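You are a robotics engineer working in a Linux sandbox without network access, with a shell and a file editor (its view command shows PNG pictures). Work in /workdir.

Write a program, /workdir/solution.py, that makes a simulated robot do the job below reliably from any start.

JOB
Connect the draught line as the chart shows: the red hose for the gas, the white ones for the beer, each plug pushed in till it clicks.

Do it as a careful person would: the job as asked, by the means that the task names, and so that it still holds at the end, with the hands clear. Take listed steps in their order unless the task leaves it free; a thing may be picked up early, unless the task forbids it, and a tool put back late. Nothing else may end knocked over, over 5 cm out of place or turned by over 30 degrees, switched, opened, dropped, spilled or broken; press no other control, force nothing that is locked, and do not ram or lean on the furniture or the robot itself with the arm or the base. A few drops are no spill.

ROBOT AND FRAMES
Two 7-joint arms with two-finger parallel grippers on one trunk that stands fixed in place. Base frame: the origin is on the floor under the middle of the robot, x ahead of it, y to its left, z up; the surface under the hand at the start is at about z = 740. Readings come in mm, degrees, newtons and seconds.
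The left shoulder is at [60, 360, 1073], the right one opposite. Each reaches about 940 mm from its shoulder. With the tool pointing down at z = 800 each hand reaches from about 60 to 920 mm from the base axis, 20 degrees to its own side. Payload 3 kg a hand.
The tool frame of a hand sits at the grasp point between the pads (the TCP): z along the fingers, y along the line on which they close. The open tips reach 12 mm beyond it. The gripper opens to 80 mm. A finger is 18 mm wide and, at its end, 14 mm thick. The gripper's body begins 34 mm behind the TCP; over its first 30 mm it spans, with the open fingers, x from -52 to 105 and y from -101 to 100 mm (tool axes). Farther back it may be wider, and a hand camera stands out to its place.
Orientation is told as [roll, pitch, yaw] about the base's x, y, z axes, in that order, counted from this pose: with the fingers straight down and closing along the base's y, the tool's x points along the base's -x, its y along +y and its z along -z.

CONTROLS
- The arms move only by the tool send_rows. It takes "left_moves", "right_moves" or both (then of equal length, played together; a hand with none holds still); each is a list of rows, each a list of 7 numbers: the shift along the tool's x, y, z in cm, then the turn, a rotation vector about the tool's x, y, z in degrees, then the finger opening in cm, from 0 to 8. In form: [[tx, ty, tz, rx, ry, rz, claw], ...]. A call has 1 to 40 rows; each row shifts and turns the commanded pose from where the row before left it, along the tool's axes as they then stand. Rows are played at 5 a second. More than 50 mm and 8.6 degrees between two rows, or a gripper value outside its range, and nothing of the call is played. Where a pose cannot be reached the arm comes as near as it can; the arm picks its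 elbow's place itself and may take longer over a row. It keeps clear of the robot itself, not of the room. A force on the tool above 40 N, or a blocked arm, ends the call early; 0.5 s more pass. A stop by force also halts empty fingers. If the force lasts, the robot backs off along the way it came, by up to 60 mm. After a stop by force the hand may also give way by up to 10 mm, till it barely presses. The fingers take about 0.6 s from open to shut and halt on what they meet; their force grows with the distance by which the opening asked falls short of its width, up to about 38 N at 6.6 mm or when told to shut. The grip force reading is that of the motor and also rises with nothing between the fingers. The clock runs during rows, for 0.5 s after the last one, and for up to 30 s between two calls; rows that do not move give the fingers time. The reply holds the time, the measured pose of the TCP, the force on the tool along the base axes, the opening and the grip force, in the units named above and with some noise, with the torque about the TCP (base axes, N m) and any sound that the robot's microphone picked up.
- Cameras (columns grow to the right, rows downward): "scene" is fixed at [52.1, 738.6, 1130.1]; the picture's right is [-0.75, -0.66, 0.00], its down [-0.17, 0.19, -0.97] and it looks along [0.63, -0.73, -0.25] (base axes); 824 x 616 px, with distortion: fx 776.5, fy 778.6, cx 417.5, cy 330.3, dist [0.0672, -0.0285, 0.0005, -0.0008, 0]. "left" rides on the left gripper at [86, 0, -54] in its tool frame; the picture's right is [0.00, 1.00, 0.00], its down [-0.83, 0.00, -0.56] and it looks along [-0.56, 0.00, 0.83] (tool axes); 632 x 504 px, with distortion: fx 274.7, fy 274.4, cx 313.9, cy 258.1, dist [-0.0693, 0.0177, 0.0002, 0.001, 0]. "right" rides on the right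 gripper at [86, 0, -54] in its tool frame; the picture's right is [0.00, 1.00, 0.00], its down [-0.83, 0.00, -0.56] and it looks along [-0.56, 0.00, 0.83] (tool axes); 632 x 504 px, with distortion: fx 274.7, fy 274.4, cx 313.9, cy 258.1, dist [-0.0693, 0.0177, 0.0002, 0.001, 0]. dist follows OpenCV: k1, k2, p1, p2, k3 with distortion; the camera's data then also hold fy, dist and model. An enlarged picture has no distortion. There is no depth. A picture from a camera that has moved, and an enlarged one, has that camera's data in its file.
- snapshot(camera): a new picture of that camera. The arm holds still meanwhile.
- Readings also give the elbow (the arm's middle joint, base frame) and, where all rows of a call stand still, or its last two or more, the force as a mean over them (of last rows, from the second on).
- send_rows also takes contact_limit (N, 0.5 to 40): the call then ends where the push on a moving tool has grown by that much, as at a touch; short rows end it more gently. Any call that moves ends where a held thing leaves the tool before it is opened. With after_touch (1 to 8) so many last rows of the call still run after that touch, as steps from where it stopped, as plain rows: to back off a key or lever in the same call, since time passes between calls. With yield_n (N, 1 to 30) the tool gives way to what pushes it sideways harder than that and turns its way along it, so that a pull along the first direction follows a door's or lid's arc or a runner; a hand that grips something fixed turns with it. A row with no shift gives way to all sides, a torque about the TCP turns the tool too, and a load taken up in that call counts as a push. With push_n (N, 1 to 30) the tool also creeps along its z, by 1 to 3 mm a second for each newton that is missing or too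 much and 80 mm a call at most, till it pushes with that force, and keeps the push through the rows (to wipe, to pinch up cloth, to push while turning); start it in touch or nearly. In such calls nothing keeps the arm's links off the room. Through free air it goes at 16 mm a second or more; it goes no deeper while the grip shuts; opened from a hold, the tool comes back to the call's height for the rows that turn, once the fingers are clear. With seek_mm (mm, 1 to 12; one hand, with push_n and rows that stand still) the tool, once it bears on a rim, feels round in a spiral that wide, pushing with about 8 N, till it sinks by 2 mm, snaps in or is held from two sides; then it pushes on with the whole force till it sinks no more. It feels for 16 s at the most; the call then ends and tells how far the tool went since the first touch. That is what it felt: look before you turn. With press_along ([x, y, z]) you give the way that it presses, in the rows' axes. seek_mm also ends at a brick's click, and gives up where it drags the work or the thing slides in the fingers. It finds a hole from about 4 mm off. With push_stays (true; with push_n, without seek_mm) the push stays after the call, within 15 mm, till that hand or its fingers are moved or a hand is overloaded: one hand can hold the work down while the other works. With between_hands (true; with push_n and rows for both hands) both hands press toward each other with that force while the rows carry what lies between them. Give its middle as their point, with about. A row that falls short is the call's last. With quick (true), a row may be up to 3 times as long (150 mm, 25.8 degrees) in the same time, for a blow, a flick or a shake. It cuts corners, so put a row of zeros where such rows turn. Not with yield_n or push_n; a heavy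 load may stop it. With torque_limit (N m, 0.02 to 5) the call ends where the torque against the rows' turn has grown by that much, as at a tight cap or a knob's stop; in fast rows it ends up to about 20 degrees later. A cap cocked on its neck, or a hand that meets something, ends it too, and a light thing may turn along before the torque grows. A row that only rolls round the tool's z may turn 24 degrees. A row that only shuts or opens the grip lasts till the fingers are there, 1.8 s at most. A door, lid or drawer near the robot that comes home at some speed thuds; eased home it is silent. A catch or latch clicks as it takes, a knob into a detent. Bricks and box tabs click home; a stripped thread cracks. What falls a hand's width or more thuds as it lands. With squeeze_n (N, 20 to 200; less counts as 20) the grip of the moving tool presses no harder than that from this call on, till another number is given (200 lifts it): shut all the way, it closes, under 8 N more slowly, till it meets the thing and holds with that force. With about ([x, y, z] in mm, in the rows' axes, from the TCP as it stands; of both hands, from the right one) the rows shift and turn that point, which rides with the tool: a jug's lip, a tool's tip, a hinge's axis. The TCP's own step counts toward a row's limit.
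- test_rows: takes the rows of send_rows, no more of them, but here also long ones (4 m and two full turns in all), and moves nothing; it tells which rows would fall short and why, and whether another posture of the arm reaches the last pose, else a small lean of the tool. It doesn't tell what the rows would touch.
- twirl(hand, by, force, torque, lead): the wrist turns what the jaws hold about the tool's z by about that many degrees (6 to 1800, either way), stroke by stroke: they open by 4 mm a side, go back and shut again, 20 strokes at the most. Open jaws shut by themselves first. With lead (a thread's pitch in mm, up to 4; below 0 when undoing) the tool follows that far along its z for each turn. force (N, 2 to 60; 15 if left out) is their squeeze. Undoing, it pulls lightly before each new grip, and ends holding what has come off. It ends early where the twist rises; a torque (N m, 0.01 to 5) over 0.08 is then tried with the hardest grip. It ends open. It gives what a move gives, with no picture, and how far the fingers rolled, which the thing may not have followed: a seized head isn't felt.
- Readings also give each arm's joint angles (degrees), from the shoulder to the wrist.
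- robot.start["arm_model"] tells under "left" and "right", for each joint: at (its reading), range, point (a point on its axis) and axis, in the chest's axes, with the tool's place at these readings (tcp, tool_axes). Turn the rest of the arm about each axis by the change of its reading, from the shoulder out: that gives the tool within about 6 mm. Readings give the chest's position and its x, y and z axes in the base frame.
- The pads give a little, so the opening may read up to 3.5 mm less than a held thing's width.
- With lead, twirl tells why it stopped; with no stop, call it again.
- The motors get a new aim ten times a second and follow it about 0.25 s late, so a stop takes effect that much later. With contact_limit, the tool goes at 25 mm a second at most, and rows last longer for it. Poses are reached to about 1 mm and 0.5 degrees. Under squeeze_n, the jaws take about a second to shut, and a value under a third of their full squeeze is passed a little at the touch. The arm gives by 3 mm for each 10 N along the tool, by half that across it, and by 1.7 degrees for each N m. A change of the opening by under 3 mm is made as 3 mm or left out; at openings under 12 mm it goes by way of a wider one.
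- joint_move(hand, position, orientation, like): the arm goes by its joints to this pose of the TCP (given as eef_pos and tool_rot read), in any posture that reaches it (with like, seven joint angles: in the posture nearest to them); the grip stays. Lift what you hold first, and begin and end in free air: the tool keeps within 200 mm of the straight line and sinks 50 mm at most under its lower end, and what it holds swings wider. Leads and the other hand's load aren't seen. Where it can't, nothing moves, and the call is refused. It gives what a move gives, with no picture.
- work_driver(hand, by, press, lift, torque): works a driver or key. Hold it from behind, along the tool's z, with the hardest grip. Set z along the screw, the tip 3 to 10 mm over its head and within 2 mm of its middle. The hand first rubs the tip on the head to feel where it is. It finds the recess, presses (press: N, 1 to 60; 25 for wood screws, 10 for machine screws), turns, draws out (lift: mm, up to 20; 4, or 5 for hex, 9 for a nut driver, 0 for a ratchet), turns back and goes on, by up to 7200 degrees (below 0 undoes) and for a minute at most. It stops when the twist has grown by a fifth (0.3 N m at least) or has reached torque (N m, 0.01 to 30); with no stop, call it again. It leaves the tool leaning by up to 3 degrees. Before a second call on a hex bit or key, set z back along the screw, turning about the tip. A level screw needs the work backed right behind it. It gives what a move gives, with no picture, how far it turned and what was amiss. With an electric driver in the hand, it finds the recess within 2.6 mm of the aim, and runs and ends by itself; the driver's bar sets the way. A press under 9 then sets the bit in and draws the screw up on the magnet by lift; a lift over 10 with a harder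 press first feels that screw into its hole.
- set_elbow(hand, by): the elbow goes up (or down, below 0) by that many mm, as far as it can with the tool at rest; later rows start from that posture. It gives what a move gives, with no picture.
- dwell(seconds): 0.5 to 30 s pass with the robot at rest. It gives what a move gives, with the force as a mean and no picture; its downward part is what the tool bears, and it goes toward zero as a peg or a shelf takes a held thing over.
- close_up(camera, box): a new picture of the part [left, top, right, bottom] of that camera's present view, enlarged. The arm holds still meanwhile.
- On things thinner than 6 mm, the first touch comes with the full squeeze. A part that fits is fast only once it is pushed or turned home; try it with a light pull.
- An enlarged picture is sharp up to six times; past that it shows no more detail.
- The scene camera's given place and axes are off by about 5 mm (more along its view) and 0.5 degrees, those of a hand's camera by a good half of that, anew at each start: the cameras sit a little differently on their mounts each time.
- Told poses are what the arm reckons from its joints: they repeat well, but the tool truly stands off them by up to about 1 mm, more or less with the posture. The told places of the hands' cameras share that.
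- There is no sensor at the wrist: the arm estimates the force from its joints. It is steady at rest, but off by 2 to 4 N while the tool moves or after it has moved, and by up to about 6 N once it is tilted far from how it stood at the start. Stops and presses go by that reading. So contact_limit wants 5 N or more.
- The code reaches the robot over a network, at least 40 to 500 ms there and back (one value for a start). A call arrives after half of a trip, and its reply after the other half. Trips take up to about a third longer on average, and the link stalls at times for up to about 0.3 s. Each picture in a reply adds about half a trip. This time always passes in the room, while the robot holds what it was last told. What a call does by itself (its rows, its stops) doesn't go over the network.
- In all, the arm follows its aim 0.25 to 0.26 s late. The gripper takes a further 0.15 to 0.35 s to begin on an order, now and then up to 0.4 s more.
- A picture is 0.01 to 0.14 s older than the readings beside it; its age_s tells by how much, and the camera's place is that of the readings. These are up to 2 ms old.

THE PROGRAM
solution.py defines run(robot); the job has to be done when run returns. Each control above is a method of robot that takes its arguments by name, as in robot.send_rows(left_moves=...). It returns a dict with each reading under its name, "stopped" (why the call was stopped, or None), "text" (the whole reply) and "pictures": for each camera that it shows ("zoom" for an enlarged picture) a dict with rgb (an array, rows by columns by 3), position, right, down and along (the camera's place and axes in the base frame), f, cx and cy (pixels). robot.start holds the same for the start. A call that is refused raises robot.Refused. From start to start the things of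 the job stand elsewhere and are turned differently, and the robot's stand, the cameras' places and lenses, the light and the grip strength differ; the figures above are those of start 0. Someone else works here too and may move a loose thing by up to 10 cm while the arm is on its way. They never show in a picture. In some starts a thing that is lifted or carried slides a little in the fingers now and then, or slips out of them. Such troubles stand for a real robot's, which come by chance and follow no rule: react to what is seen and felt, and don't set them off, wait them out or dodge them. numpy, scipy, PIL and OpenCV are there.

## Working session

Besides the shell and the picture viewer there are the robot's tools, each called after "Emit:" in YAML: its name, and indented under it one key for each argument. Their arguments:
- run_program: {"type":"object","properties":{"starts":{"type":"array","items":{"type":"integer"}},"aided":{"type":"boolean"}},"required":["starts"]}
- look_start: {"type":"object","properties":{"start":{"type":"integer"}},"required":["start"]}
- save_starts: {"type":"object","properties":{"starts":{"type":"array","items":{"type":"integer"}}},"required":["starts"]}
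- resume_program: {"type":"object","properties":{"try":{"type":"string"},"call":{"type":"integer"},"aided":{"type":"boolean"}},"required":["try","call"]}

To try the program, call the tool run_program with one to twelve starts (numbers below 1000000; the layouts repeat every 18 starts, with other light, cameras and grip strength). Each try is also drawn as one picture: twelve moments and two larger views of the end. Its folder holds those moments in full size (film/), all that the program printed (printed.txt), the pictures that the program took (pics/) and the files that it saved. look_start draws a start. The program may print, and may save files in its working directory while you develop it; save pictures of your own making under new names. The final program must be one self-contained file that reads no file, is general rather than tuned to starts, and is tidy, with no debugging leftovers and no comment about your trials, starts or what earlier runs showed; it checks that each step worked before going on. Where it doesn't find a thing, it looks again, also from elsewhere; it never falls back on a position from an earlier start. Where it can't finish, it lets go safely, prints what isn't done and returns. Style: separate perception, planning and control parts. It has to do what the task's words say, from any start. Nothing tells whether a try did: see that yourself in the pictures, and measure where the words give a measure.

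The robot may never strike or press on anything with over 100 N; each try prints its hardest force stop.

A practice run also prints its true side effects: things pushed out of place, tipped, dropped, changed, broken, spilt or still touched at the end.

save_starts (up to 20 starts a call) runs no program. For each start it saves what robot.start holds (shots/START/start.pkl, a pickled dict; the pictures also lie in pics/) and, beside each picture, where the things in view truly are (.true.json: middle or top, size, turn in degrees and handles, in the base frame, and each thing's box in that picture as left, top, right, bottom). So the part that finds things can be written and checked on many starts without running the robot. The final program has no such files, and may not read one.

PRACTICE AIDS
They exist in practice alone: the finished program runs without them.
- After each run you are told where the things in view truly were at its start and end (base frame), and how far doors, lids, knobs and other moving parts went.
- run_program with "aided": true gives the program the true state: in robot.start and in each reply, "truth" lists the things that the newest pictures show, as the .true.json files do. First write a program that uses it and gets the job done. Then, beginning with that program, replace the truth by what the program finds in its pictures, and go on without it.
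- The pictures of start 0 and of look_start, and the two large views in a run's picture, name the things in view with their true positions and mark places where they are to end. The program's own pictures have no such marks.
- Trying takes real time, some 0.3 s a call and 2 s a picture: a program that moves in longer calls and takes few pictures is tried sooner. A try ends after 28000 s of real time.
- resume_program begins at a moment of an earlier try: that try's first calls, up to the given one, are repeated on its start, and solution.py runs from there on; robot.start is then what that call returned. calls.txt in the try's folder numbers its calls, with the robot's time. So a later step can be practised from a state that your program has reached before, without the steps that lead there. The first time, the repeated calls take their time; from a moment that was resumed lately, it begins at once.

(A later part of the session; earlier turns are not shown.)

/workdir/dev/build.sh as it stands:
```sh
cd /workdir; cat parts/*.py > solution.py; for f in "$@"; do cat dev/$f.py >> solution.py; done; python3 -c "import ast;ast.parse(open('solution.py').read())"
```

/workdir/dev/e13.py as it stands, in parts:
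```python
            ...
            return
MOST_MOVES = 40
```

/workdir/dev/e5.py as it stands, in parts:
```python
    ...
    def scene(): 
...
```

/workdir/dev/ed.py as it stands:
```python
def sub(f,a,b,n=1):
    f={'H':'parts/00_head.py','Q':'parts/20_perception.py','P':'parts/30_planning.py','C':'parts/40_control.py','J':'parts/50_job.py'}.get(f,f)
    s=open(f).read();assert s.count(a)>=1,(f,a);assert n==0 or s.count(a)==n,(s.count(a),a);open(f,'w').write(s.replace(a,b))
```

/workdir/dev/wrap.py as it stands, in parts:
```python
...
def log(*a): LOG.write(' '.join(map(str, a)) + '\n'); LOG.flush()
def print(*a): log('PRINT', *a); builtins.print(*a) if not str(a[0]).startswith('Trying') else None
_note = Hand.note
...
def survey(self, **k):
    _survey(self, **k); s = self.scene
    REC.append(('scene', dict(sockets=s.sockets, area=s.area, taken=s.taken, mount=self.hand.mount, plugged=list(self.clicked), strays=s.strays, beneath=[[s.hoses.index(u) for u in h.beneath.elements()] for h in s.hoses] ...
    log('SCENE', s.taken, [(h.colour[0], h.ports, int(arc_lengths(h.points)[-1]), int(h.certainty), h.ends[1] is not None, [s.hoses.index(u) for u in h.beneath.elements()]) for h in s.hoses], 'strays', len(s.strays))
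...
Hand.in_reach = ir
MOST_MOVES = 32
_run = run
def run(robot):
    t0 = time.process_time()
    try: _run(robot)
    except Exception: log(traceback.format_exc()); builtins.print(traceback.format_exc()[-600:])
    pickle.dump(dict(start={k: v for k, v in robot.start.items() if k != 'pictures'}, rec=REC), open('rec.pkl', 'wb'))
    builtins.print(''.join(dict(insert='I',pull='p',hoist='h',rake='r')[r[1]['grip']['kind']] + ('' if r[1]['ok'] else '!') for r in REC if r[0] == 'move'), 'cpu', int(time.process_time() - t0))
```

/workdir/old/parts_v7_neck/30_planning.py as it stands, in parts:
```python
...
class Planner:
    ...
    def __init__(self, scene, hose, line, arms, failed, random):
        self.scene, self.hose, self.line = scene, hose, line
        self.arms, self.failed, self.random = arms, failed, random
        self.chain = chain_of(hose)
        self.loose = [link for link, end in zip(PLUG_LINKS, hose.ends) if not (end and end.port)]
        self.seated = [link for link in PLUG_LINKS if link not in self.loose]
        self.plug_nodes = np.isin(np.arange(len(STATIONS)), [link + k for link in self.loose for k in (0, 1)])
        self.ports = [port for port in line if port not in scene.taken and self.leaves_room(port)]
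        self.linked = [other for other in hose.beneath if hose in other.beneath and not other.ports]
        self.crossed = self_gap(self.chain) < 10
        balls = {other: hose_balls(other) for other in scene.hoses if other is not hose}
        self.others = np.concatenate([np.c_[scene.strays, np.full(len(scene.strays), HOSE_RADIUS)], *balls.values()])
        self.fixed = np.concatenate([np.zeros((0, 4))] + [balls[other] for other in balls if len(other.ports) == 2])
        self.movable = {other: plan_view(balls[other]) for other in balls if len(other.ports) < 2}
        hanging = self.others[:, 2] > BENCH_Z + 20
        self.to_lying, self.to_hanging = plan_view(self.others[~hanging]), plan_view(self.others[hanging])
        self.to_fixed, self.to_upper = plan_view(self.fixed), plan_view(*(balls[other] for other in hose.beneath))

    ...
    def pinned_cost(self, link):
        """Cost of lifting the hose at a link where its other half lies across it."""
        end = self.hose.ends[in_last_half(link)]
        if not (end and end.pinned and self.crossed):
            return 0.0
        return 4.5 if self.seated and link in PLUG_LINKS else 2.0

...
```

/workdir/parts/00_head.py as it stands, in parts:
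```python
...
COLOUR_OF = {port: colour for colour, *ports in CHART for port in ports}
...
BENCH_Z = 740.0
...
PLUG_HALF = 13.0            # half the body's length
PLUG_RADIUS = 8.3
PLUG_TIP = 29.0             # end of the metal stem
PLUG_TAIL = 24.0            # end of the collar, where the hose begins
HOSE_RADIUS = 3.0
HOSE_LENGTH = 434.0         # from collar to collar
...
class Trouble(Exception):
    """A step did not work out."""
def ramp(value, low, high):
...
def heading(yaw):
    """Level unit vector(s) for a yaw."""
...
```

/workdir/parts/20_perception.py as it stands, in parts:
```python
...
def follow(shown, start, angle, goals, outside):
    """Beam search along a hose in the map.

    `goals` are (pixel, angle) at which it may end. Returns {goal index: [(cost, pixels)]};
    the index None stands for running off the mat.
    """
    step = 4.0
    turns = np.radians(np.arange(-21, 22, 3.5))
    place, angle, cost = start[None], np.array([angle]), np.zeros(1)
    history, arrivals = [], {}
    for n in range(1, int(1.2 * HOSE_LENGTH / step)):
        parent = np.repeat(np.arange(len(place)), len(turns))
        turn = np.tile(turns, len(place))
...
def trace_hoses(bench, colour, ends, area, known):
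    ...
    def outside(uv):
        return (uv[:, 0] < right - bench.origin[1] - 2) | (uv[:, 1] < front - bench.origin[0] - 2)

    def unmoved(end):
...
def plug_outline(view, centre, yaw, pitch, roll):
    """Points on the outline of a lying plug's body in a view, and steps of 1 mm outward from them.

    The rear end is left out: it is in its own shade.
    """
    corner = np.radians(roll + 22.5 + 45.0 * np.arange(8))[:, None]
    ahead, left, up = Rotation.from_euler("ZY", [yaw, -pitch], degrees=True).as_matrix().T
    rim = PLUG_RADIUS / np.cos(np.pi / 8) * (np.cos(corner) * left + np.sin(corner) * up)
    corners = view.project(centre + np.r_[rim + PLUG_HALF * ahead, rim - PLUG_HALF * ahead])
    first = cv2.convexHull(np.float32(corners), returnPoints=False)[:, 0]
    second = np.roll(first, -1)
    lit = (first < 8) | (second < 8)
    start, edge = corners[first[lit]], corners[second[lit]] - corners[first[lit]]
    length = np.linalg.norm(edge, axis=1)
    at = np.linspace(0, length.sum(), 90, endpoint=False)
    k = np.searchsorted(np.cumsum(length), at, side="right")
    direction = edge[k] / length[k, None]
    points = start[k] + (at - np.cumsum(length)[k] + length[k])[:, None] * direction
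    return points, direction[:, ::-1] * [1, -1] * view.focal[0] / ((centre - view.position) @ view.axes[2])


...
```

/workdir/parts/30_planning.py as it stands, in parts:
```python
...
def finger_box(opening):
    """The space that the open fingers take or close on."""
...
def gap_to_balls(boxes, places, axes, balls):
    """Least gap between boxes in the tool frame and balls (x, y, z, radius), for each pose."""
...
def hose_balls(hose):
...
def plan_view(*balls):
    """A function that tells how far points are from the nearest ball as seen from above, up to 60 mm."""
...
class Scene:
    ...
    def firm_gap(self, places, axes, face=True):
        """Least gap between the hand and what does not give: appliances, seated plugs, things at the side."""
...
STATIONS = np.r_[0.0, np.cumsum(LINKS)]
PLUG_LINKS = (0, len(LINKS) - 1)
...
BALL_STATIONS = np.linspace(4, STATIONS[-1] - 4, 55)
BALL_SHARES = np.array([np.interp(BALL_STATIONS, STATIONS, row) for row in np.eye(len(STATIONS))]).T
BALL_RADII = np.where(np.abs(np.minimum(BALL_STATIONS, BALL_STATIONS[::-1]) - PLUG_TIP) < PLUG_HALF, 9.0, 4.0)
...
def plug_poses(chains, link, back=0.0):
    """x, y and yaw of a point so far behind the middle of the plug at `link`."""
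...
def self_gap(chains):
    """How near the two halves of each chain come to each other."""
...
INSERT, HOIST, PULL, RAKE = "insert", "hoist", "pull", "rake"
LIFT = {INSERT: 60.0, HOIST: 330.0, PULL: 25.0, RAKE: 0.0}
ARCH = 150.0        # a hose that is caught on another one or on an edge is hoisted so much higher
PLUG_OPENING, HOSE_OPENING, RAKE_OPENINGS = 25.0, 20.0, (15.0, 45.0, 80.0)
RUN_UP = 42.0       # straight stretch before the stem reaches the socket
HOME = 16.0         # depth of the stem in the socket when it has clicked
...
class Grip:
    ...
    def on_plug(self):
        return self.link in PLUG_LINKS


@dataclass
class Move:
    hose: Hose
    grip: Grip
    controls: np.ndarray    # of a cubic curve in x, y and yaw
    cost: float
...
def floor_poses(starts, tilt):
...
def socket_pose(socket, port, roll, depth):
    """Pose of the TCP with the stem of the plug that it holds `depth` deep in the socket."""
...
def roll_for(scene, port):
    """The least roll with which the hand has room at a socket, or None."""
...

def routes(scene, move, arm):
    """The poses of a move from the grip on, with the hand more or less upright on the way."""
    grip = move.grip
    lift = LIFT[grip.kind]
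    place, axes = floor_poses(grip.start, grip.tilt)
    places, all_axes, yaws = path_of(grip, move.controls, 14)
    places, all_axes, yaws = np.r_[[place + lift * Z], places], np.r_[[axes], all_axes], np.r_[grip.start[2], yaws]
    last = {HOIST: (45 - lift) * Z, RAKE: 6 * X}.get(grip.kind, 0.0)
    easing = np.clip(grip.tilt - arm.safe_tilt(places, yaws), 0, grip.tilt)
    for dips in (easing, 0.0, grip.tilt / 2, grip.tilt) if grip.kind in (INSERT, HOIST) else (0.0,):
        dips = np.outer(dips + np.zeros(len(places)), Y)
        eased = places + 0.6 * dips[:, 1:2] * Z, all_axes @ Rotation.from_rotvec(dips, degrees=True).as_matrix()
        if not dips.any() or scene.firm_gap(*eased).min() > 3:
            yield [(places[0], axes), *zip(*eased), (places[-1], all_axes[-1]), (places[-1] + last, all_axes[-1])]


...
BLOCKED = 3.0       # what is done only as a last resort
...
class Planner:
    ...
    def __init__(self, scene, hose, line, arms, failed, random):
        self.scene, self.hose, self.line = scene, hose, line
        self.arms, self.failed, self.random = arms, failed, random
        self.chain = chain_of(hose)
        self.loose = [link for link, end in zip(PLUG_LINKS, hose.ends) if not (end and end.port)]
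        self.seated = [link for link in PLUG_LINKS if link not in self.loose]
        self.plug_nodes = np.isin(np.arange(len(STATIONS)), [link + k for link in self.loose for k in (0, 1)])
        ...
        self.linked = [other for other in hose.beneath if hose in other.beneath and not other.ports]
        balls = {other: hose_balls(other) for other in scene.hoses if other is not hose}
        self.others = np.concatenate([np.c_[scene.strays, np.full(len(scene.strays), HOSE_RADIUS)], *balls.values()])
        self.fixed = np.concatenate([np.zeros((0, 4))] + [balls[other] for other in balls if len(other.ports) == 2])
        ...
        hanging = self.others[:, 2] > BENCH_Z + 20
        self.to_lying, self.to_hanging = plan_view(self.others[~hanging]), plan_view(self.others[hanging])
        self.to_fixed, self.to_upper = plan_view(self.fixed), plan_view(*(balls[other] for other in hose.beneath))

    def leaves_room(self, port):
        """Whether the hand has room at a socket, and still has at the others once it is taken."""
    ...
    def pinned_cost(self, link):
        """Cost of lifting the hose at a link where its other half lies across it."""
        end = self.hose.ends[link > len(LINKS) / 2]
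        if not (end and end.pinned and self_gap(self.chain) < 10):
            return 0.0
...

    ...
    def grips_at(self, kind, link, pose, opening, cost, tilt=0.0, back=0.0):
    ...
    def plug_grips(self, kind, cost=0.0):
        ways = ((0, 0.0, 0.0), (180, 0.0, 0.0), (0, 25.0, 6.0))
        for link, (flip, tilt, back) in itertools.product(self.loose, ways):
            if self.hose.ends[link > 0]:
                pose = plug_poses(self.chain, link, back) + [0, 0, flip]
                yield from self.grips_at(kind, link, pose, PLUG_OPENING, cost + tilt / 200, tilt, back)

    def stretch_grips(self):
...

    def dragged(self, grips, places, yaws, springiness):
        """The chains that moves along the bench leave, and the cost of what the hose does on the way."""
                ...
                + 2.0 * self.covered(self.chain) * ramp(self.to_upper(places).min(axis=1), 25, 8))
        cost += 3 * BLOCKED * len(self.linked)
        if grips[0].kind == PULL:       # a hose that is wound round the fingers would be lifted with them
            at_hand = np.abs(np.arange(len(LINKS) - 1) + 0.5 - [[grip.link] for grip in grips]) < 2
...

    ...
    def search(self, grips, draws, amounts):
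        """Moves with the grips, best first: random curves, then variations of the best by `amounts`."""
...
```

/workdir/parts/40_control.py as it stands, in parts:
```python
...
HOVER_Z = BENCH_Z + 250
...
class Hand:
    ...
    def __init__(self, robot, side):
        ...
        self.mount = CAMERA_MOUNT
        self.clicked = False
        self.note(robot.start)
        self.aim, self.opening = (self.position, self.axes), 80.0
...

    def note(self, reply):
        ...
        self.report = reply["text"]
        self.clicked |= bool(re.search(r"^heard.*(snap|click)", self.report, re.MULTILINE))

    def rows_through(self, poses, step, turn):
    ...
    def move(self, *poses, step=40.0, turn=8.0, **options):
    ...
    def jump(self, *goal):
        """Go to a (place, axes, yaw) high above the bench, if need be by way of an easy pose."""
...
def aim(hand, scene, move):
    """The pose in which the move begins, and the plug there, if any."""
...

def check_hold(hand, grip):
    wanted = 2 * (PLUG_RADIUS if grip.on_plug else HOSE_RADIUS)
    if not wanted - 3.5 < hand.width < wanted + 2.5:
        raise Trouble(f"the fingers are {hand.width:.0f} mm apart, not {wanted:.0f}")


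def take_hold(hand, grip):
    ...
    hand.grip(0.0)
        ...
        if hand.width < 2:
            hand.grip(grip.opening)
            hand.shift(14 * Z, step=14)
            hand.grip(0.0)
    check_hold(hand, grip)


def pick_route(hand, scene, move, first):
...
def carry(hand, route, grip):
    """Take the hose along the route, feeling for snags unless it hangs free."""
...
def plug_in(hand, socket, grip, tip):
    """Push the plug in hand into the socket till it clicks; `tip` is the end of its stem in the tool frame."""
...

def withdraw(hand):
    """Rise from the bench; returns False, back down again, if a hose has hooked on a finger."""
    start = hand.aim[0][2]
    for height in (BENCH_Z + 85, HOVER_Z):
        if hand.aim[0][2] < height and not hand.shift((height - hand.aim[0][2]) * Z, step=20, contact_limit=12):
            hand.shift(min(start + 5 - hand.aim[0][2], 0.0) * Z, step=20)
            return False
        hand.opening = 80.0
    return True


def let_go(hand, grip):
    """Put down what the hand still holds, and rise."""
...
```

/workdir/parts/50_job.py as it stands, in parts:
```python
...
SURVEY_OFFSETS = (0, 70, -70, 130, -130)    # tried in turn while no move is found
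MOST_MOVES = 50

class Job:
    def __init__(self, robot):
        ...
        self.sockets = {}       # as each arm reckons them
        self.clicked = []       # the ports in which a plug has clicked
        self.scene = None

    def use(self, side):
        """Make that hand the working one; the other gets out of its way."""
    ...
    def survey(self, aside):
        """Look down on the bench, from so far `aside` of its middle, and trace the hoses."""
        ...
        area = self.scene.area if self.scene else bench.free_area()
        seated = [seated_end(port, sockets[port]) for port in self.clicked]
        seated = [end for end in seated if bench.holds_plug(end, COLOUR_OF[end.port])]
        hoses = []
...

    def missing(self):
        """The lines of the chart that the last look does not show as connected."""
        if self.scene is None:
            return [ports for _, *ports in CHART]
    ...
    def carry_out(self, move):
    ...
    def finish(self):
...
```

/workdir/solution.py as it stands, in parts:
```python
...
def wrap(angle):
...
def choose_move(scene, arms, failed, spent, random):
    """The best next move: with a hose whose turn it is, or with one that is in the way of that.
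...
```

View /workdir/view/m.png

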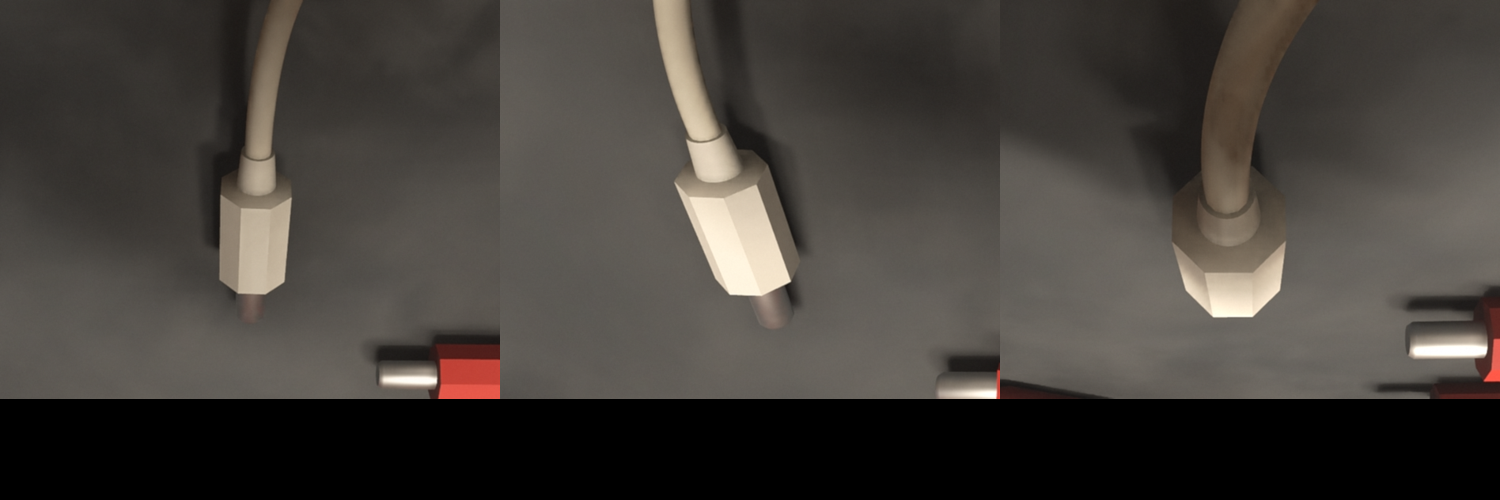

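```bash
cd /workdir && cat > /tmp/ed1.py <<'EOF'
exec(open('/workdir/dev/ed.py').read())
# --- perception
sub('Q', """    lit = (first < 8) | (second < 8)
""", """    lit = (first < 8) | (second < 8) | (first >= 8).all()
""")
sub('Q', """    The rear end is left out: it is in its own shade.""", """    The rear end is left out, as it is in its own shade, unless it hides all the rest.""")
sub('Q', """    the index None stands for running off the mat.""", """    the index None stands for running off the mat or up an appliance.""")
sub('Q', """        return (uv[:, 0] < right - bench.origin[1] - 2) | (uv[:, 1] < front - bench.origin[0] - 2)
""", """        x, y = bench.origin[0] + uv[:, 1], bench.origin[1] + uv[:, 0]
        return (y < right - 2) | (x < front - 2) | (x > bench.face_x - 1)
""")
# --- head
sub('H', """PLUG_TIP = 29.0             # end of the metal stem
""", """PLUG_TIP = 29.0             # end of the metal stem
STEM_RADIUS = 4.0
""")
# --- planning
sub('P', """PLUG_OPENING, HOSE_OPENING, RAKE_OPENINGS = 25.0, 20.0, (15.0, 45.0, 80.0)""",
 """PLUG_OPENING, STEM_OPENING, HOSE_OPENING, RAKE_OPENINGS = 25.0, 15.0, 20.0, (15.0, 45.0, 80.0)""")
sub('P', """        return self.link in PLUG_LINKS

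""", """        return self.link in PLUG_LINKS

    @property
    def width(self):
        \"\"\"Of what it holds.\"\"\"
        return 2 * (HOSE_RADIUS if not self.on_plug else STEM_RADIUS if self.back < -PLUG_HALF else PLUG_RADIUS)

""")
sub('P', """        ways = ((0, 0.0, 0.0), (180, 0.0, 0.0), (0, 25.0, 6.0))
        for link, (flip, tilt, back) in itertools.product(self.loose, ways):
            if self.hose.ends[link > 0]:
                pose = plug_poses(self.chain, link, back) + [0, 0, flip]
                yield from self.grips_at(kind, link, pose, PLUG_OPENING, cost + tilt / 200, tilt, back)
""", """        \"\"\"Grips on the body of a plug, or on its stem, which takes less room.\"\"\"
        ways = [(0, 25.0, 6.0, PLUG_OPENING, 0.12)]
        for flip in (0, 180):
            ways += [(flip, 0.0, 0.0, PLUG_OPENING, 0.0), (flip, 0.0, 5.0 - PLUG_TIP, STEM_OPENING, 0.6)]
        for link, (flip, tilt, back, opening, extra) in itertools.product(self.loose, ways):
            if self.hose.ends[link > 0]:
                pose = plug_poses(self.chain, link, back) + [0, 0, flip]
                yield from self.grips_at(kind, link, pose, opening, cost + extra, tilt, back)
""")
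sub('P', """        self.to_lying, self.to_hanging = plan_view(self.others[~hanging]), plan_view(self.others[hanging])
""", """        self.to_lying, self.to_hanging = plan_view(self.others[~hanging]), plan_view(self.others[hanging])
        shadows = self.others[hanging] * [1, 1, 0, 1] + [0, 0, BENCH_Z + HOSE_RADIUS, 0]
        self.others = np.r_[self.others, shadows]       # the fingers come from above
""")
sub('P', """    def dragged(self, grips""", """    def tangle_cost(self, grips, history, lying):
        \"\"\"Cost of a plug's running into the other half of its own hose, which the model lets it pass.\"\"\"
        cost = 0.0
        for link in self.loose:
            far = np.abs(BALL_STATIONS - STATIONS[link]) > STATIONS[-1] / 2
            middles = plug_poses(history, link)[..., None, :2]
            gaps = np.linalg.norm(BALL_SHARES[far] @ history - middles, axis=3) - BALL_RADII[far]
            down = np.minimum(lying[..., link:link + 2].max(axis=2, keepdims=True), lying @ BALL_SHARES[far].T) > 0.3
            down |= np.array([[self.pinned_cost(grip.link) > 0] for grip in grips if grip.kind != RAKE] or False)
            nearer = min(gaps[0].min(), PLUG_RADIUS) - np.where(down, gaps[1:], np.inf).min(axis=(0, 2))
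            cost = np.maximum(cost, ramp(nearer, 2, 7))
        return cost * (2.5 * BLOCKED if self.crossed else 1.0)

    def dragged(self, grips""")
sub('P', """        cost += 3 * BLOCKED * len(self.linked)
""", """        cost += 3 * BLOCKED * len(self.linked) + self.tangle_cost(grips, history, lying)
""")
sub('P', """        balls = {other: hose_balls(other) for other in scene.hoses if other is not hose}
""", """        self.crossed = self_gap(self.chain) < 10
        balls = {other: hose_balls(other) for other in scene.hoses if other is not hose}
""")
sub('P', """end.pinned and self_gap(self.chain) < 10)""", """end.pinned and self.crossed)""")
sub('P', """def routes(scene, move, arm):""", """def backing_out(scene, move):
    \"\"\"The shift that draws the stem of the gripped plug from under other hoses, which it would hook.\"\"\"
    grip = move.grip
    if not grip.on_plug:
        return np.zeros(3)
    plug = move.hose.ends[grip.link > 0]
    points = np.concatenate([scene.strays] + [hose_balls(hose)[:, :3] for hose in scene.hoses if hose is not move.hose])
    ahead, aside = ((points - plug.centre) @ heading(plug.yaw + turn) for turn in (0, 90))
    across = ahead[(np.abs(aside) < 12) & (ahead > 0)]
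    shift = min(across.min(initial=np.inf) - PLUG_TIP - 10, 0.0) * heading(plug.yaw)
    place, axes = floor_poses(grip.start, grip.tilt)
    return shift if scene.firm_gap(place + shift, axes) > 3 else np.zeros(3)


def routes(scene, move, arm):""")
sub('P', """    \"\"\"The poses of a move from the grip on, with the hand more or less upright on the way.\"\"\"
    grip = move.grip
    lift = LIFT[grip.kind]
    place, axes = floor_poses(grip.start, grip.tilt)
""", """    \"\"\"The poses of a move from the grip on, with the hand more or less upright on the way.

    The first two poses take up the hose.
    \"\"\"
    grip = move.grip
    lift = LIFT[grip.kind]
    place, axes = floor_poses(grip.start, grip.tilt)
    place = place + backing_out(scene, move)
""")
sub('P', """            yield [(places[0], axes), *zip(*eased), (places[-1], all_axes[-1]), (places[-1] + last, all_axes[-1])]
""", """            yield [(place + min(lift, 2.0) * Z, axes), (places[0], axes), *zip(*eased),
                   (places[-1], all_axes[-1]), (places[-1] + last, all_axes[-1])]
""")
# --- control
sub('C', """    wanted = 2 * (PLUG_RADIUS if grip.on_plug else HOSE_RADIUS)
    if not wanted - 3.5 < hand.width < wanted + 2.5:
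        raise Trouble(f"the fingers are {hand.width:.0f} mm apart, not {wanted:.0f}")
""", """    if not width - 3.5 < hand.width < width + 2.5:
        raise Trouble(f"the fingers are {hand.width:.0f} mm apart, not {width:.0f}")
""")
sub('C', "def check_hold(hand, grip):", "def check_hold(hand, width):")
sub('C', "    check_hold(hand, grip)\n", "    check_hold(hand, grip.width)\n", 2)
EOF
python3 /tmp/ed1.py && grep -n "route" parts/40_control.py parts/50_job.py
```

```text
parts/40_control.py:240:def pick_route(hand, scene, move, first):
parts/40_control.py:241:    """A route for the move that the arm can play, at best one that leaves the wrist unwound."""
parts/40_control.py:247:        for route in routes(scene, move, hand.arm):
parts/40_control.py:248:            if hand.in_reach(first, *route, *extra):
parts/40_control.py:249:                return route
parts/40_control.py:253:def carry(hand, route, grip):
parts/40_control.py:254:    """Take the hose along the route, feeling for snags unless it hangs free."""
parts/40_control.py:256:    if not (hand.move(route[0], step=18, **feeling)
parts/40_control.py:257:            and hand.move(*route[1:], step=15, turn=6, **({} if grip.kind == HOIST else feeling))):
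parts/40_control.py:309:def carry_back(hand, route):
parts/40_control.py:310:    """Take what is still in hand back along the route."""
parts/40_control.py:313:                             for place, axes in route])
parts/40_control.py:314:        hand.move(*route[nearest::-1], step=18, turn=7, contact_limit=20)
parts/50_job.py:104:            route = pick_route(hand, self.scene, move, (place, axes))
parts/50_job.py:110:                carry(hand, route, grip)
parts/50_job.py:115:                carry_back(hand, route)
```

```bash
cd /workdir && cat > /tmp/ed2.py <<'EOF'
exec(open('/workdir/dev/ed.py').read())
sub('P', """    \"\"\"The poses of a move from the grip on, with the hand more or less upright on the way.

    The first two poses take up the hose.
    \"\"\"
""", """    \"\"\"The poses of a move from the grip on, with the hand more or less upright on the way.\"\"\"
""")
sub('P', """            yield [(place + min(lift, 2.0) * Z, axes), (places[0], axes), *zip(*eased),
                   (places[-1], all_axes[-1]), (places[-1] + last, all_axes[-1])]
""", """            yield [(places[0], axes), *zip(*eased), (places[-1], all_axes[-1]), (places[-1] + last, all_axes[-1])]
""")
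sub('P', """def backing_out(scene, move):""", """def regrip_pose(scene, port):
    \"\"\"Pose of the TCP on a plug that stands in its socket, or None if the hand has no room there.\"\"\"
    roll = roll_for(replace(scene, taken=tuple(other for other in scene.taken if other != port)), port)
    if roll is None:
        return None
    place, axes = socket_pose(scene.sockets[port], port, roll, HOME - 4)
    balls = np.concatenate([np.zeros((0, 4))] + [hose_balls(hose) for hose in scene.hoses if port not in hose.ports])
    return (place, axes) if gap_to_balls((finger_box(PLUG_OPENING),), place, axes, balls) > 0 else None


def backing_out(scene, move):""")
sub('C', """def carry(hand, route, grip):
    \"\"\"Take the hose along the route, feeling for snags unless it hangs free.\"\"\"
    feeling = {"contact_limit": 14}
    if not (hand.move(route[0], step=18, **feeling)
            and hand.move(*route[1:], step=15, turn=6, **({} if grip.kind == HOIST else feeling))):
""", """def carry(hand, scene, move, route):
    \"\"\"Take the hose along the route, feeling for snags unless it hangs free.\"\"\"
    feeling = {"contact_limit": 14}
    backed_out = hand.aim[0] + backing_out(scene, move), hand.aim[1]
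    if not (hand.move(backed_out, route[0], step=18, **feeling)
            and hand.move(*route[1:], step=15, turn=6, **({} if move.grip.kind == HOIST else feeling))):
""")
sub('C', """        self.clicked = False
        self.note(robot.start)""", """        self.clicked = self.popped = False      # the sounds of a plug that goes home and of one that comes out
        self.note(robot.start)""")
sub('C', """        self.clicked |= bool(re.search(r"^heard.*(snap|click)", self.report, re.MULTILINE))
""", """        sounds = " ".join(re.findall(r"^heard.*", self.report, re.MULTILINE))
        self.clicked |= "snap" in sounds or "click" in sounds
        self.popped |= "pop" in sounds
""")
sub('C', """def carry_back(hand, route):""", """def press_again(hand, place, axes):
    \"\"\"Grip a plug that stands in its socket, at that pose, and push till it clicks or goes no further.\"\"\"
    above = place - 50 * axes[:, 2]
    hand.jump(np.r_[above[:2], HOVER_Z], axes, 0.0)
    hand.opening = PLUG_OPENING
    try:
        if not (hand.move((above + 30 * Z, axes)) and hand.move((above, axes), (place, axes), step=10, contact_limit=9)):
            raise Trouble("the fingers met something")
        hand.grip(0.0)
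        check_hold(hand, 2 * PLUG_RADIUS)
        hand.clicked = False
        if hand.shift(22 * X, step=1.2, contact_limit=34) and not hand.clicked:
            raise Trouble("the plug slides in the fingers")
        hand.shift(4 * X, step=1.0, contact_limit=15)
    finally:
        hand.grip(PLUG_OPENING)
        hand.shift(-50 * hand.axes[:, 2], step=15, contact_limit=12)
        withdraw(hand)


def carry_back(hand, route):""")
sub('C', """def withdraw(hand):
    \"\"\"Rise from""", """def rise_freely(hand):
    \"\"\"Rise from""")
sub('C', """def let_go(hand, grip):""", """def withdraw(hand):
    for opening in (50.0, 80.0, 30.0):
        if rise_freely(hand):
            return
        hand.grip(opening)


def let_go(hand, grip):""")
sub('C', """        hand.grip(grip.opening)
    for opening in (50.0, 80.0, 30.0):
        if withdraw(hand):
            return
        hand.grip(opening)
""", """        hand.grip(grip.opening)
    withdraw(hand)
""")
sub('J', """        self.clicked = []       # the ports in which a plug has clicked
""", """        self.entered = set()    # the ports to which a plug has been brought
        self.unsure = set()     # those of them in which it may not be home
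""")
sub('J', "for port in self.clicked]\n", "for port in sorted(self.entered)]\n")
sub('J', """                carry(hand, route, grip)
                if grip.kind == INSERT:
                    plug_in(hand, self.sockets[grip.side][grip.port], grip, tip)
                    self.clicked = [port for port in self.clicked if port != grip.port] + [grip.port]
""", """                carry(hand, self.scene, move, route)
                if grip.kind == INSERT:
                    self.entered.add(grip.port)
                    self.unsure.add(grip.port)
                    plug_in(hand, self.sockets[grip.side][grip.port], grip, tip)
                    self.unsure.remove(grip.port)
""")
EOF
python3 /tmp/ed2.py && sed -n 95,170p parts/50_job.py
```

```text
            return [ports for _, *ports in CHART]
        astray = {port for hose in self.scene.hoses for port in hose.ports
                  if hose.certainty > 10 and len(hose.ports) == 2 and MATE_OF[port] not in hose.ports}
        return [ports for _, *ports in CHART if not set(ports) <= set(self.scene.taken) - astray]

    def carry_out(self, move):
        grip = move.grip
        hand = self.use(grip.side)
        try:
            (place, axes), plug = aim(hand, self.scene, move)
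            route = pick_route(hand, self.scene, move, (place, axes))
            lower(hand, place, axes)
            if grip.kind != RAKE:
                take_hold(hand, grip)
            tip = plug and (plug.tip - hand.position) @ hand.axes * [1, 0, 1]
            try:
                carry(hand, self.scene, move, route)
                if grip.kind == INSERT:
                    self.entered.add(grip.port)
                    self.unsure.add(grip.port)
                    plug_in(hand, self.sockets[grip.side][grip.port], grip, tip)
                    self.unsure.remove(grip.port)
            except Trouble:
                carry_back(hand, route)
                raise
        finally:
            let_go(hand, grip)

    def connect(self):
        arms = {side: hand.arm for side, hand in self.hands.items()}
        failed, spent, idle = [], Counter(), 0
        for _ in range(MOST_MOVES):
            try:
                self.survey(aside=SURVEY_OFFSETS[idle])
                if not self.missing():
                    return
                move = choose_move(self.scene, arms, failed, spent, self.random)
            except Trouble as trouble:
                print("Looking again:", trouble)
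                move = None
            idle = 0 if move else idle + 1
            if idle == len(SURVEY_OFFSETS):
                return
            if move:
                spent[move.line] += 1
                try:
                    self.carry_out(move)
                except Trouble as trouble:
                    print("Trying anew:", trouble)
                    failed.append(move.grip)
                else:
                    if move.grip.kind == INSERT:
                        spent.clear()

    def finish(self):
        for hand in self.hands.values():
            hand.park()


def run(robot):
    job = Job(robot)
    try:
        job.find_sockets()
        job.connect()
    except (Trouble, robot.Refused) as trouble:
        print("Giving up:", trouble)
    job.finish()
    missing = job.missing()
    for first, second in missing:
        print(f"Not done: {first} to {second}")
    if not missing:
        print("All four lines are connected.")
```

```bash
cd /workdir && cat > /tmp/ed3.py <<'EOF'
exec(open('/workdir/dev/ed.py').read())
s=open('parts/50_job.py').read()
a=s.index("    def connect(self):"); b=s.index("    def finish(self):")
s=s[:a]+'''    def advance(self):
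        """Choose the next move and carry it out."""
        arms = {side: hand.arm for side, hand in self.hands.items()}
        move = choose_move(self.scene, arms, self.failed, self.spent, self.random)
        if move is None:
            raise Trouble("no way to go on is in sight")
        self.viewpoints = list(SURVEY_OFFSETS)
        self.spent[move.line] += 1
        self.failed.append(move.grip)
        self.carry_out(move)
        self.failed.pop()
        if move.grip.kind == INSERT:
            self.spent.clear()

    def plug_to_press(self):
        """A port whose plug may not be home and can be gripped, or None. A pop puts them all in doubt."""
        for hand in self.hands.values():
            if hand.popped:
                self.unsure |= self.entered
                self.presses.clear()
            hand.popped = False
        return next((port for port in self.scene.taken
                     if port in self.unsure and self.presses[port] < 2 and regrip_pose(self.scene, port)), None)

    def press_home(self, port):
        self.viewpoints = list(SURVEY_OFFSETS)
        self.presses[port] += 1
        place, axes = regrip_pose(self.scene, port)
        hand = self.use("left" if place[1] > 0 else "right")
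        press_again(hand, place + self.sockets[hand.side][port] - self.scene.sockets[port], axes)
        self.unsure.remove(port)

    def connect(self):
        for _ in range(MOST_MOVES):
            try:
                self.survey(aside=self.viewpoints.pop(0))
                port = self.plug_to_press()
                if port:
                    self.press_home(port)
                elif self.missing():
                    self.advance()
                else:
                    return
            except self.setbacks as trouble:
                print("Trying anew:", trouble)
            if not self.viewpoints:
                return

'''+s[b:]
open('parts/50_job.py','w').write(s)
sub('J', """        self.scene = None

""", """        self.presses = Counter()
        self.scene = None
        self.viewpoints = list(SURVEY_OFFSETS)
        self.failed = []        # the grips that came to nothing
        self.spent = Counter()  # the moves toward each line since the last click
        # An odd picture can also leave a fit with nothing to work on.
        self.setbacks = Trouble, robot.Refused, ValueError, IndexError

""")
sub('J', """            except Trouble as trouble:
                print("Looking again:", trouble)
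            else:""", """            except self.setbacks as trouble:
                print("Looking again:", trouble)
            else:""")
sub('J', """    def missing(self):
        \"\"\"The lines of the chart that the last look does not show as connected.\"\"\"
""", """    def missing(self, doubtful=()):
        \"\"\"The lines of the chart that the last look does not show as connected, or that end in a doubtful port.\"\"\"
""")
sub('J', "if not set(ports) <= set(self.scene.taken) - astray]", "if not set(ports) <= set(self.scene.taken) - astray - set(doubtful)]")
sub('J', "    missing = job.missing()\n", "    missing = job.missing(job.unsure)\n")
sub('J', "    except (Trouble, robot.Refused) as trouble:\n        print(\"Giving", "    except Trouble as trouble:\n        print(\"Giving")
sub('J', "MOST_MOVES = 50", "MOST_MOVES = 60")
sub('dev/wrap.py', "plugged=list(self.clicked)", "plugged=list(self.entered)")
sub('dev/wrap.py', "def print(*a): log('PRINT', *a);", "def print(*a): log('PRINT', *a, *([traceback.format_exc()] if any(isinstance(x, Exception) and not isinstance(x, Trouble) for x in a) else []));")
sub('dev/wrap.py', "MOST_MOVES = 32\n", """MOST_MOVES = 40
_ph = Job.press_home
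def ph(self, port):
    log('PRESS', port); REC.append(('press', port)); _ph(self, port)
Job.press_home = ph
""")
sub('dev/wrap.py', "for r in REC if r[0] == 'move'), 'cpu'", "for r in REC if r[0] == 'move'), 'presses', sum(r[0] == 'press' for r in REC), 'cpu'")
EOF
python3 /tmp/ed3.py && sh dev/build.sh && awk 'length>120' solution.py; export OMP_NUM_THREADS=1; python3 dev/plan.py 033_start101:0 033_start101:3 033_start101:4 033_start101:11 033_start101:12 033_start101:16 033_start101:18 033_start98:10 033_start98:12 033_start99:16 033_start101:6 033_start98:9
```

```text
        if not (hand.move((above + 30 * Z, axes)) and hand.move((above, axes), (place, axes), step=10, contact_limit=9)):
033_start101:0 beneath [[], [], [], [0, 0]] strays 0 ('hoist', 1, 0.0, 25.0, np.float64(8.0)) 3s
033_start101:3 beneath [[], [], [], [0, 0]] strays 0 ('hoist', 0, 0.0, 25.0, np.float64(10.7)) 14s
033_start101:4 beneath [[], [], [0, 0], []] strays 0 ('hoist', 0, 0.0, 25.0, np.float64(11.0)) 14s
033_start101:11 beneath [[], [2], [], []] strays 0 ('hoist', 3, 0.0, 15.0, np.float64(13.1)) 4s
033_start101:12 beneath [[], [2], [], []] strays 0 ('pull', 3, 0.0, 20.0, np.float64(11.9)) 3s
033_start101:16 beneath [[], [2, 3], [], [], []] strays 0 ('hoist', 4, 0.0, 25.0, np.float64(13.1)) 7s
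033_start101:18 beneath [[], [2, 3], [], [], []] strays 0 ('hoist', 4, 0.0, 25.0, np.float64(12.9)) 6s
033_start98:10 beneath [[], [], [], [0, 0, 2, 2]] strays 0 ('pull', 2, 0.0, 20.0, np.float64(1.1)) 3s
033_start98:12 beneath [[], [], [1], [0, 0]] strays 0 ('insert', 3, 30.0, 25.0, np.float64(8.9)) 9s
033_start99:16 beneath [[], [2, 3], [], []] strays 0 ('insert', 3, 30.0, 25.0, np.float64(7.7)) 6s
033_start101:6 beneath [[], [], [], [2, 2, 2]] strays 0 ('insert', 0, 25.0, 25.0, np.float64(6.3)) 1s
033_start98:9 beneath [[], [], [1], [0, 0]] strays 0 ('hoist', 2, 25.0, 25.0, np.float64(12.4)) 27s
```

View /workdir/view/m.png

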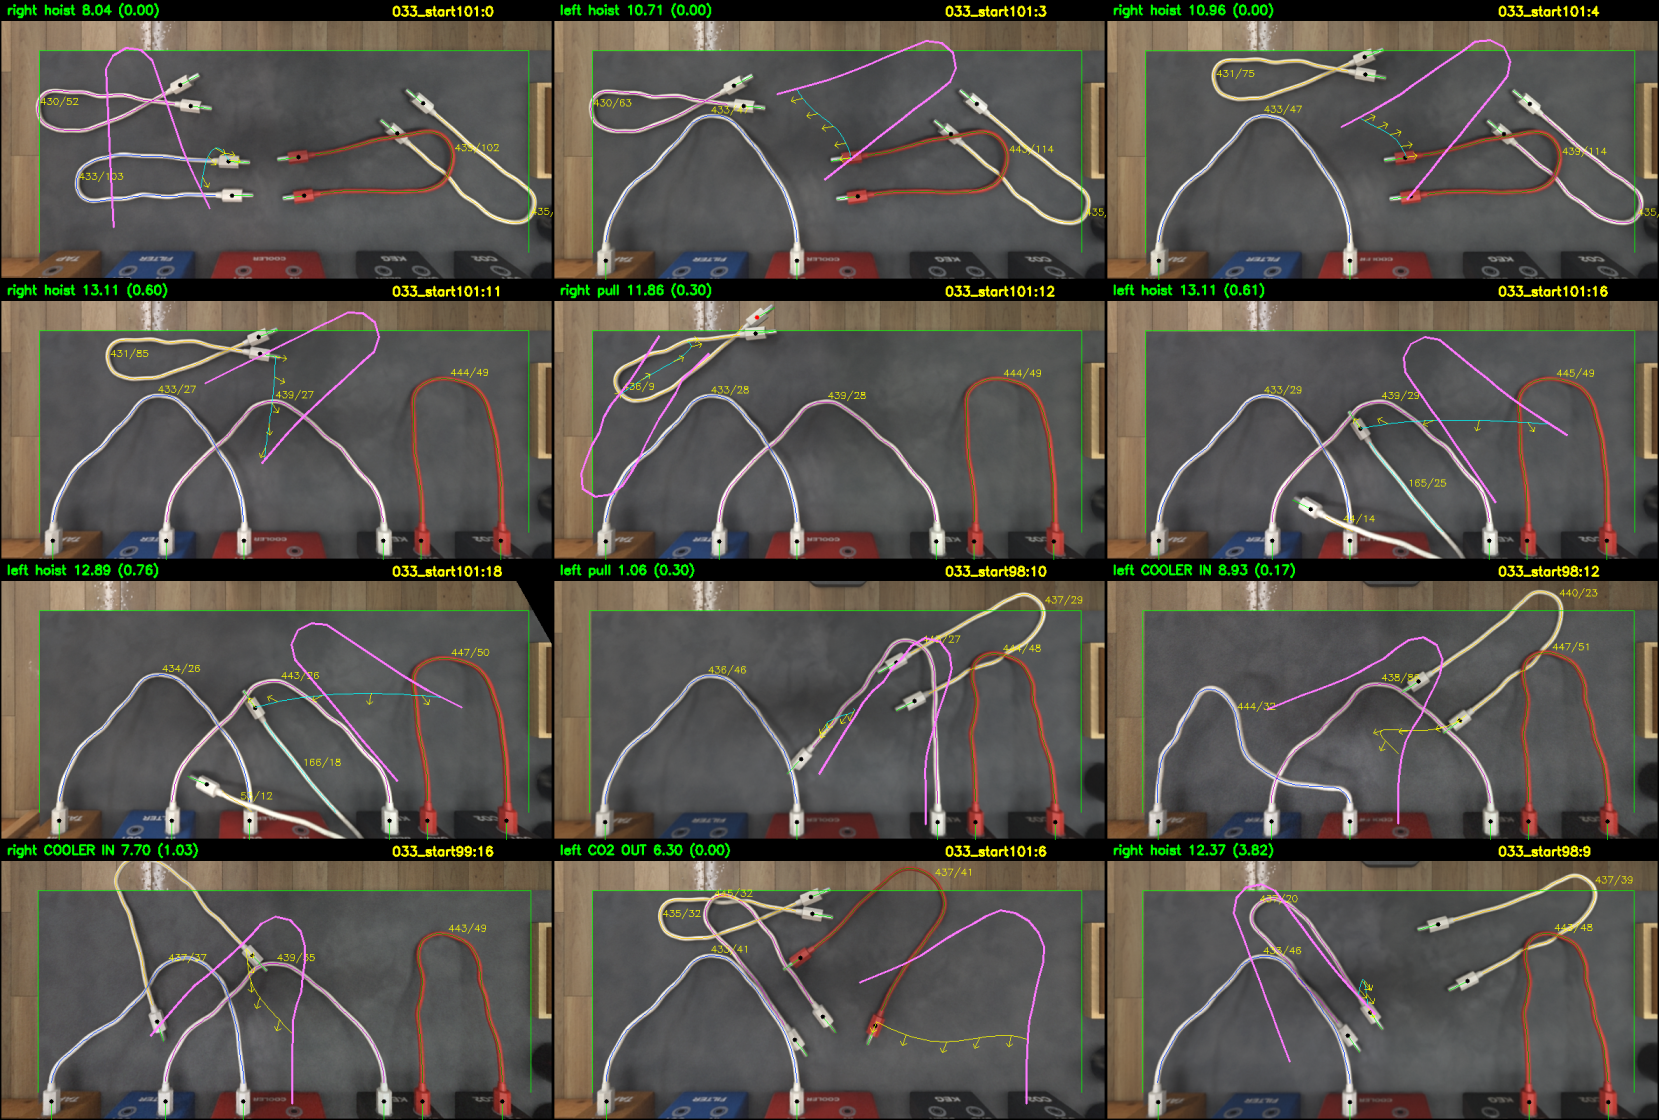

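```bash
cd /workdir && python3 - <<'EOF'
exec(open('/workdir/dev/ed.py').read())
sub('C', """        if not (hand.move((above + 30 * Z, axes)) and hand.move((above, axes), (place, axes), step=10, contact_limit=9)):
""", """        if not (hand.move((above + 30 * Z, axes))
                and hand.move((above, axes), (place, axes), step=10, contact_limit=9)):
""")
EOF
cat > dev/res.py <<'EOF'

_init = Job.__init__
def init(self, robot):
    _init(self, robot); self.entered = set(COLOUR_OF)
Job.__init__ = init
EOF
cat > dev/res2.py <<'EOF'

_init2 = Job.__init__
def init2(self, robot):
    _init2(self, robot); self.unsure = set(COLOUR_OF)
Job.__init__ = init2
EOF
cat > dev/callof.py <<'EOF'
# callof.py run k : the call number just before the k-th survey's pictures
import sys,re
for a in sys.argv[1:]:
    run,k=a.split(':');L=open('runs/%s/log.txt'%run).read().split('\n');t=0;n=0
    for l in L:
        m=re.match(r'\s+([\d.]+) [lr] \[',l)
        if m:t=float(m[1])
        if l.startswith('SCENE'):
            if n==int(k):break
            n+=1
    C=[l.split() for l in open('runs/%s/calls.txt'%run) if l[0].isdigit()]
    print(a,[c for c in C if float(c[1])<=t+0.05][-1])
EOF
python3 dev/callof.py 033_start101:11 033_start101:16 033_start98:10 033_start98:12 033_start98:23 033_start99:16 033_start99:18; sh dev/build.sh wrap res
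```

```text
033_start101:11 ['271', '706.0', 's', 'joint_move']
033_start101:16 ['354', '942.3', 's', 'joint_move']
033_start98:10 ['237', '588.0', 's', 'joint_move']
033_start98:12 ['291', '702.3', 's', 'joint_move']
033_start98:23 ['490', '1201.6', 's', 'joint_move']
033_start99:16 ['352', '921.2', 's', 'joint_move']
033_start99:18 ['412', '1065.7', 's', 'joint_move']
```

Emit:
resume_program:
  try: "033_start101"
  call: 271

```text
start 101: the program ran to its end; ended at 706 s after 0 calls; force stops 0; side effects: none; picture: runs/034_start101/film.png
truly, at the start (base frame, mm): red hose middle [664.0, 126.0, 751.0]; hose plug middle [654.0, -8.0, 748.0], turned 14.0 degrees; hose plug middle [709.0, 0.0, 748.0], turned 21.0 degrees; white hose middle [680.0, 252.0, 744.0]; hose plug middle [575.0, 169.0, 748.0], turned -36.0 degrees; hose plug middle [617.0, 133.0, 748.0], turned -28.0 degrees; white hose middle [684.0, -228.0, 744.0]; hose plug middle [660.0, -99.0, 748.0], turned 3.0 degrees; hose plug middle [707.0, -94.0, 748.0], turned 6.0 degrees; white hose middle [583.0, -285.0, 745.0]; hose plug middle [549.0, -166.0, 751.0], turned -62.0 degrees; hose plug middle [581.0, -153.0, 748.0], turned 168.0 degrees; notched divider middle [615.0, 345.0, 780.0], turned 0.0 degrees; stubby bottle middle [751.0, 366.0, 824.0], turned -17.0 degrees; thumb nut middle [562.0, 430.0, 747.0], turned -90.0 degrees; locking peg middle [617.0, 446.0, 749.0], turned -90.0 degrees
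truly, at the end (base frame, mm): red hose middle [651.0, 201.0, 772.0]; hose plug middle [779.0, 149.0, 792.0], turned -91.0 degrees; hose plug middle [779.0, 250.0, 792.0], turned -90.0 degrees; white hose middle [669.0, -38.0, 772.0]; hose plug middle [779.0, -176.0, 792.0], turned -93.0 degrees; hose plug middle [779.0, 101.0, 792.0], turned -97.0 degrees; white hose middle [665.0, -198.0, 768.0]; hose plug middle [779.0, -77.0, 792.0], turned -80.0 degrees; hose plug middle [779.0, -320.0, 792.0], turned -83.0 degrees; white hose middle [537.0, -184.0, 746.0]; hose plug middle [510.0, -58.0, 751.0], turned -69.0 degrees; hose plug middle [535.0, -57.0, 749.0], turned 76.0 degrees; thumb nut middle [562.0, 485.0, 747.0], turned -90.0 degrees; thumb nut middle [562.0, 430.0, 747.0], turned -90.0 degrees; mini keg middle [940.0, 125.0, 805.0], turned 0.0 degrees
(most recent call last):
  File "solution.py", line 2189, in run
    try: _run(robot)
         ~~~~^^^^^^^
  File "solution.py", line 2129, in run
    job = Job(robot)
  File "solution.py", line 2196, in init
    _init(self, robot); self.entered = set(COLOUR_OF)
    ~~~~~^^^^^^^^^^^^^
  File "solution.py", line 1964, in __init__
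    self.hands = {side: Hand(robot, side) for side in ("left", "right")}
                        ~~~~^^^^^^^^^^^^^
  File "solution.py", line 1603, in __init__
    self.lens = robot.start["pictures"][side]
                ~~~~~~~~~~~~~~~~~~~~~~~^^^^^^
KeyError: 'left'

 presses 0 cpu 0
```

Emit:
resume_program:
  try: "033_start101"
  call: 354

```text
start 101: the program ran to its end; ended at 942 s after 0 calls; force stops 0; side effects: none; picture: runs/035_start101/film.png
truly, at the start (base frame, mm): red hose middle [664.0, 126.0, 751.0]; hose plug middle [654.0, -8.0, 748.0], turned 14.0 degrees; hose plug middle [709.0, 0.0, 748.0], turned 21.0 degrees; white hose middle [680.0, 252.0, 744.0]; hose plug middle [575.0, 169.0, 748.0], turned -36.0 degrees; hose plug middle [617.0, 133.0, 748.0], turned -28.0 degrees; white hose middle [684.0, -228.0, 744.0]; hose plug middle [660.0, -99.0, 748.0], turned 3.0 degrees; hose plug middle [707.0, -94.0, 748.0], turned 6.0 degrees; white hose middle [583.0, -285.0, 745.0]; hose plug middle [549.0, -166.0, 751.0], turned -62.0 degrees; hose plug middle [581.0, -153.0, 748.0], turned 168.0 degrees; notched divider middle [615.0, 345.0, 780.0], turned 0.0 degrees; stubby bottle middle [751.0, 366.0, 824.0], turned -17.0 degrees; thumb nut middle [562.0, 430.0, 747.0], turned -90.0 degrees; locking peg middle [617.0, 446.0, 749.0], turned -90.0 degrees
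truly, at the end (base frame, mm): red hose middle [651.0, 201.0, 772.0]; hose plug middle [779.0, 149.0, 792.0], turned -91.0 degrees; hose plug middle [779.0, 250.0, 792.0], turned -90.0 degrees; white hose middle [669.0, -37.0, 772.0]; hose plug middle [779.0, -176.0, 792.0], turned -93.0 degrees; hose plug middle [779.0, 101.0, 792.0], turned -99.0 degrees; white hose middle [665.0, -197.0, 768.0]; hose plug middle [779.0, -77.0, 792.0], turned -61.0 degrees; hose plug middle [779.0, -320.0, 792.0], turned -89.0 degrees; white hose middle [758.0, -3.0, 776.0]; hose plug middle [638.0, -69.0, 748.0], turned 123.0 degrees; hose plug middle [742.0, -135.0, 770.0], turned 166.0 degrees; thumb nut middle [562.0, 485.0, 747.0], turned -90.0 degrees; thumb nut middle [562.0, 430.0, 747.0], turned -90.0 degrees; mini keg middle [940.0, 125.0, 805.0], turned 0.0 degrees
(most recent call last):
  File "solution.py", line 2189, in run
    try: _run(robot)
         ~~~~^^^^^^^
  File "solution.py", line 2129, in run
    job = Job(robot)
  File "solution.py", line 2196, in init
    _init(self, robot); self.entered = set(COLOUR_OF)
    ~~~~~^^^^^^^^^^^^^
  File "solution.py", line 1964, in __init__
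    self.hands = {side: Hand(robot, side) for side in ("left", "right")}
                        ~~~~^^^^^^^^^^^^^
  File "solution.py", line 1603, in __init__
    self.lens = robot.start["pictures"][side]
                ~~~~~~~~~~~~~~~~~~~~~~~^^^^^^
KeyError: 'left'

 presses 0 cpu 0
```

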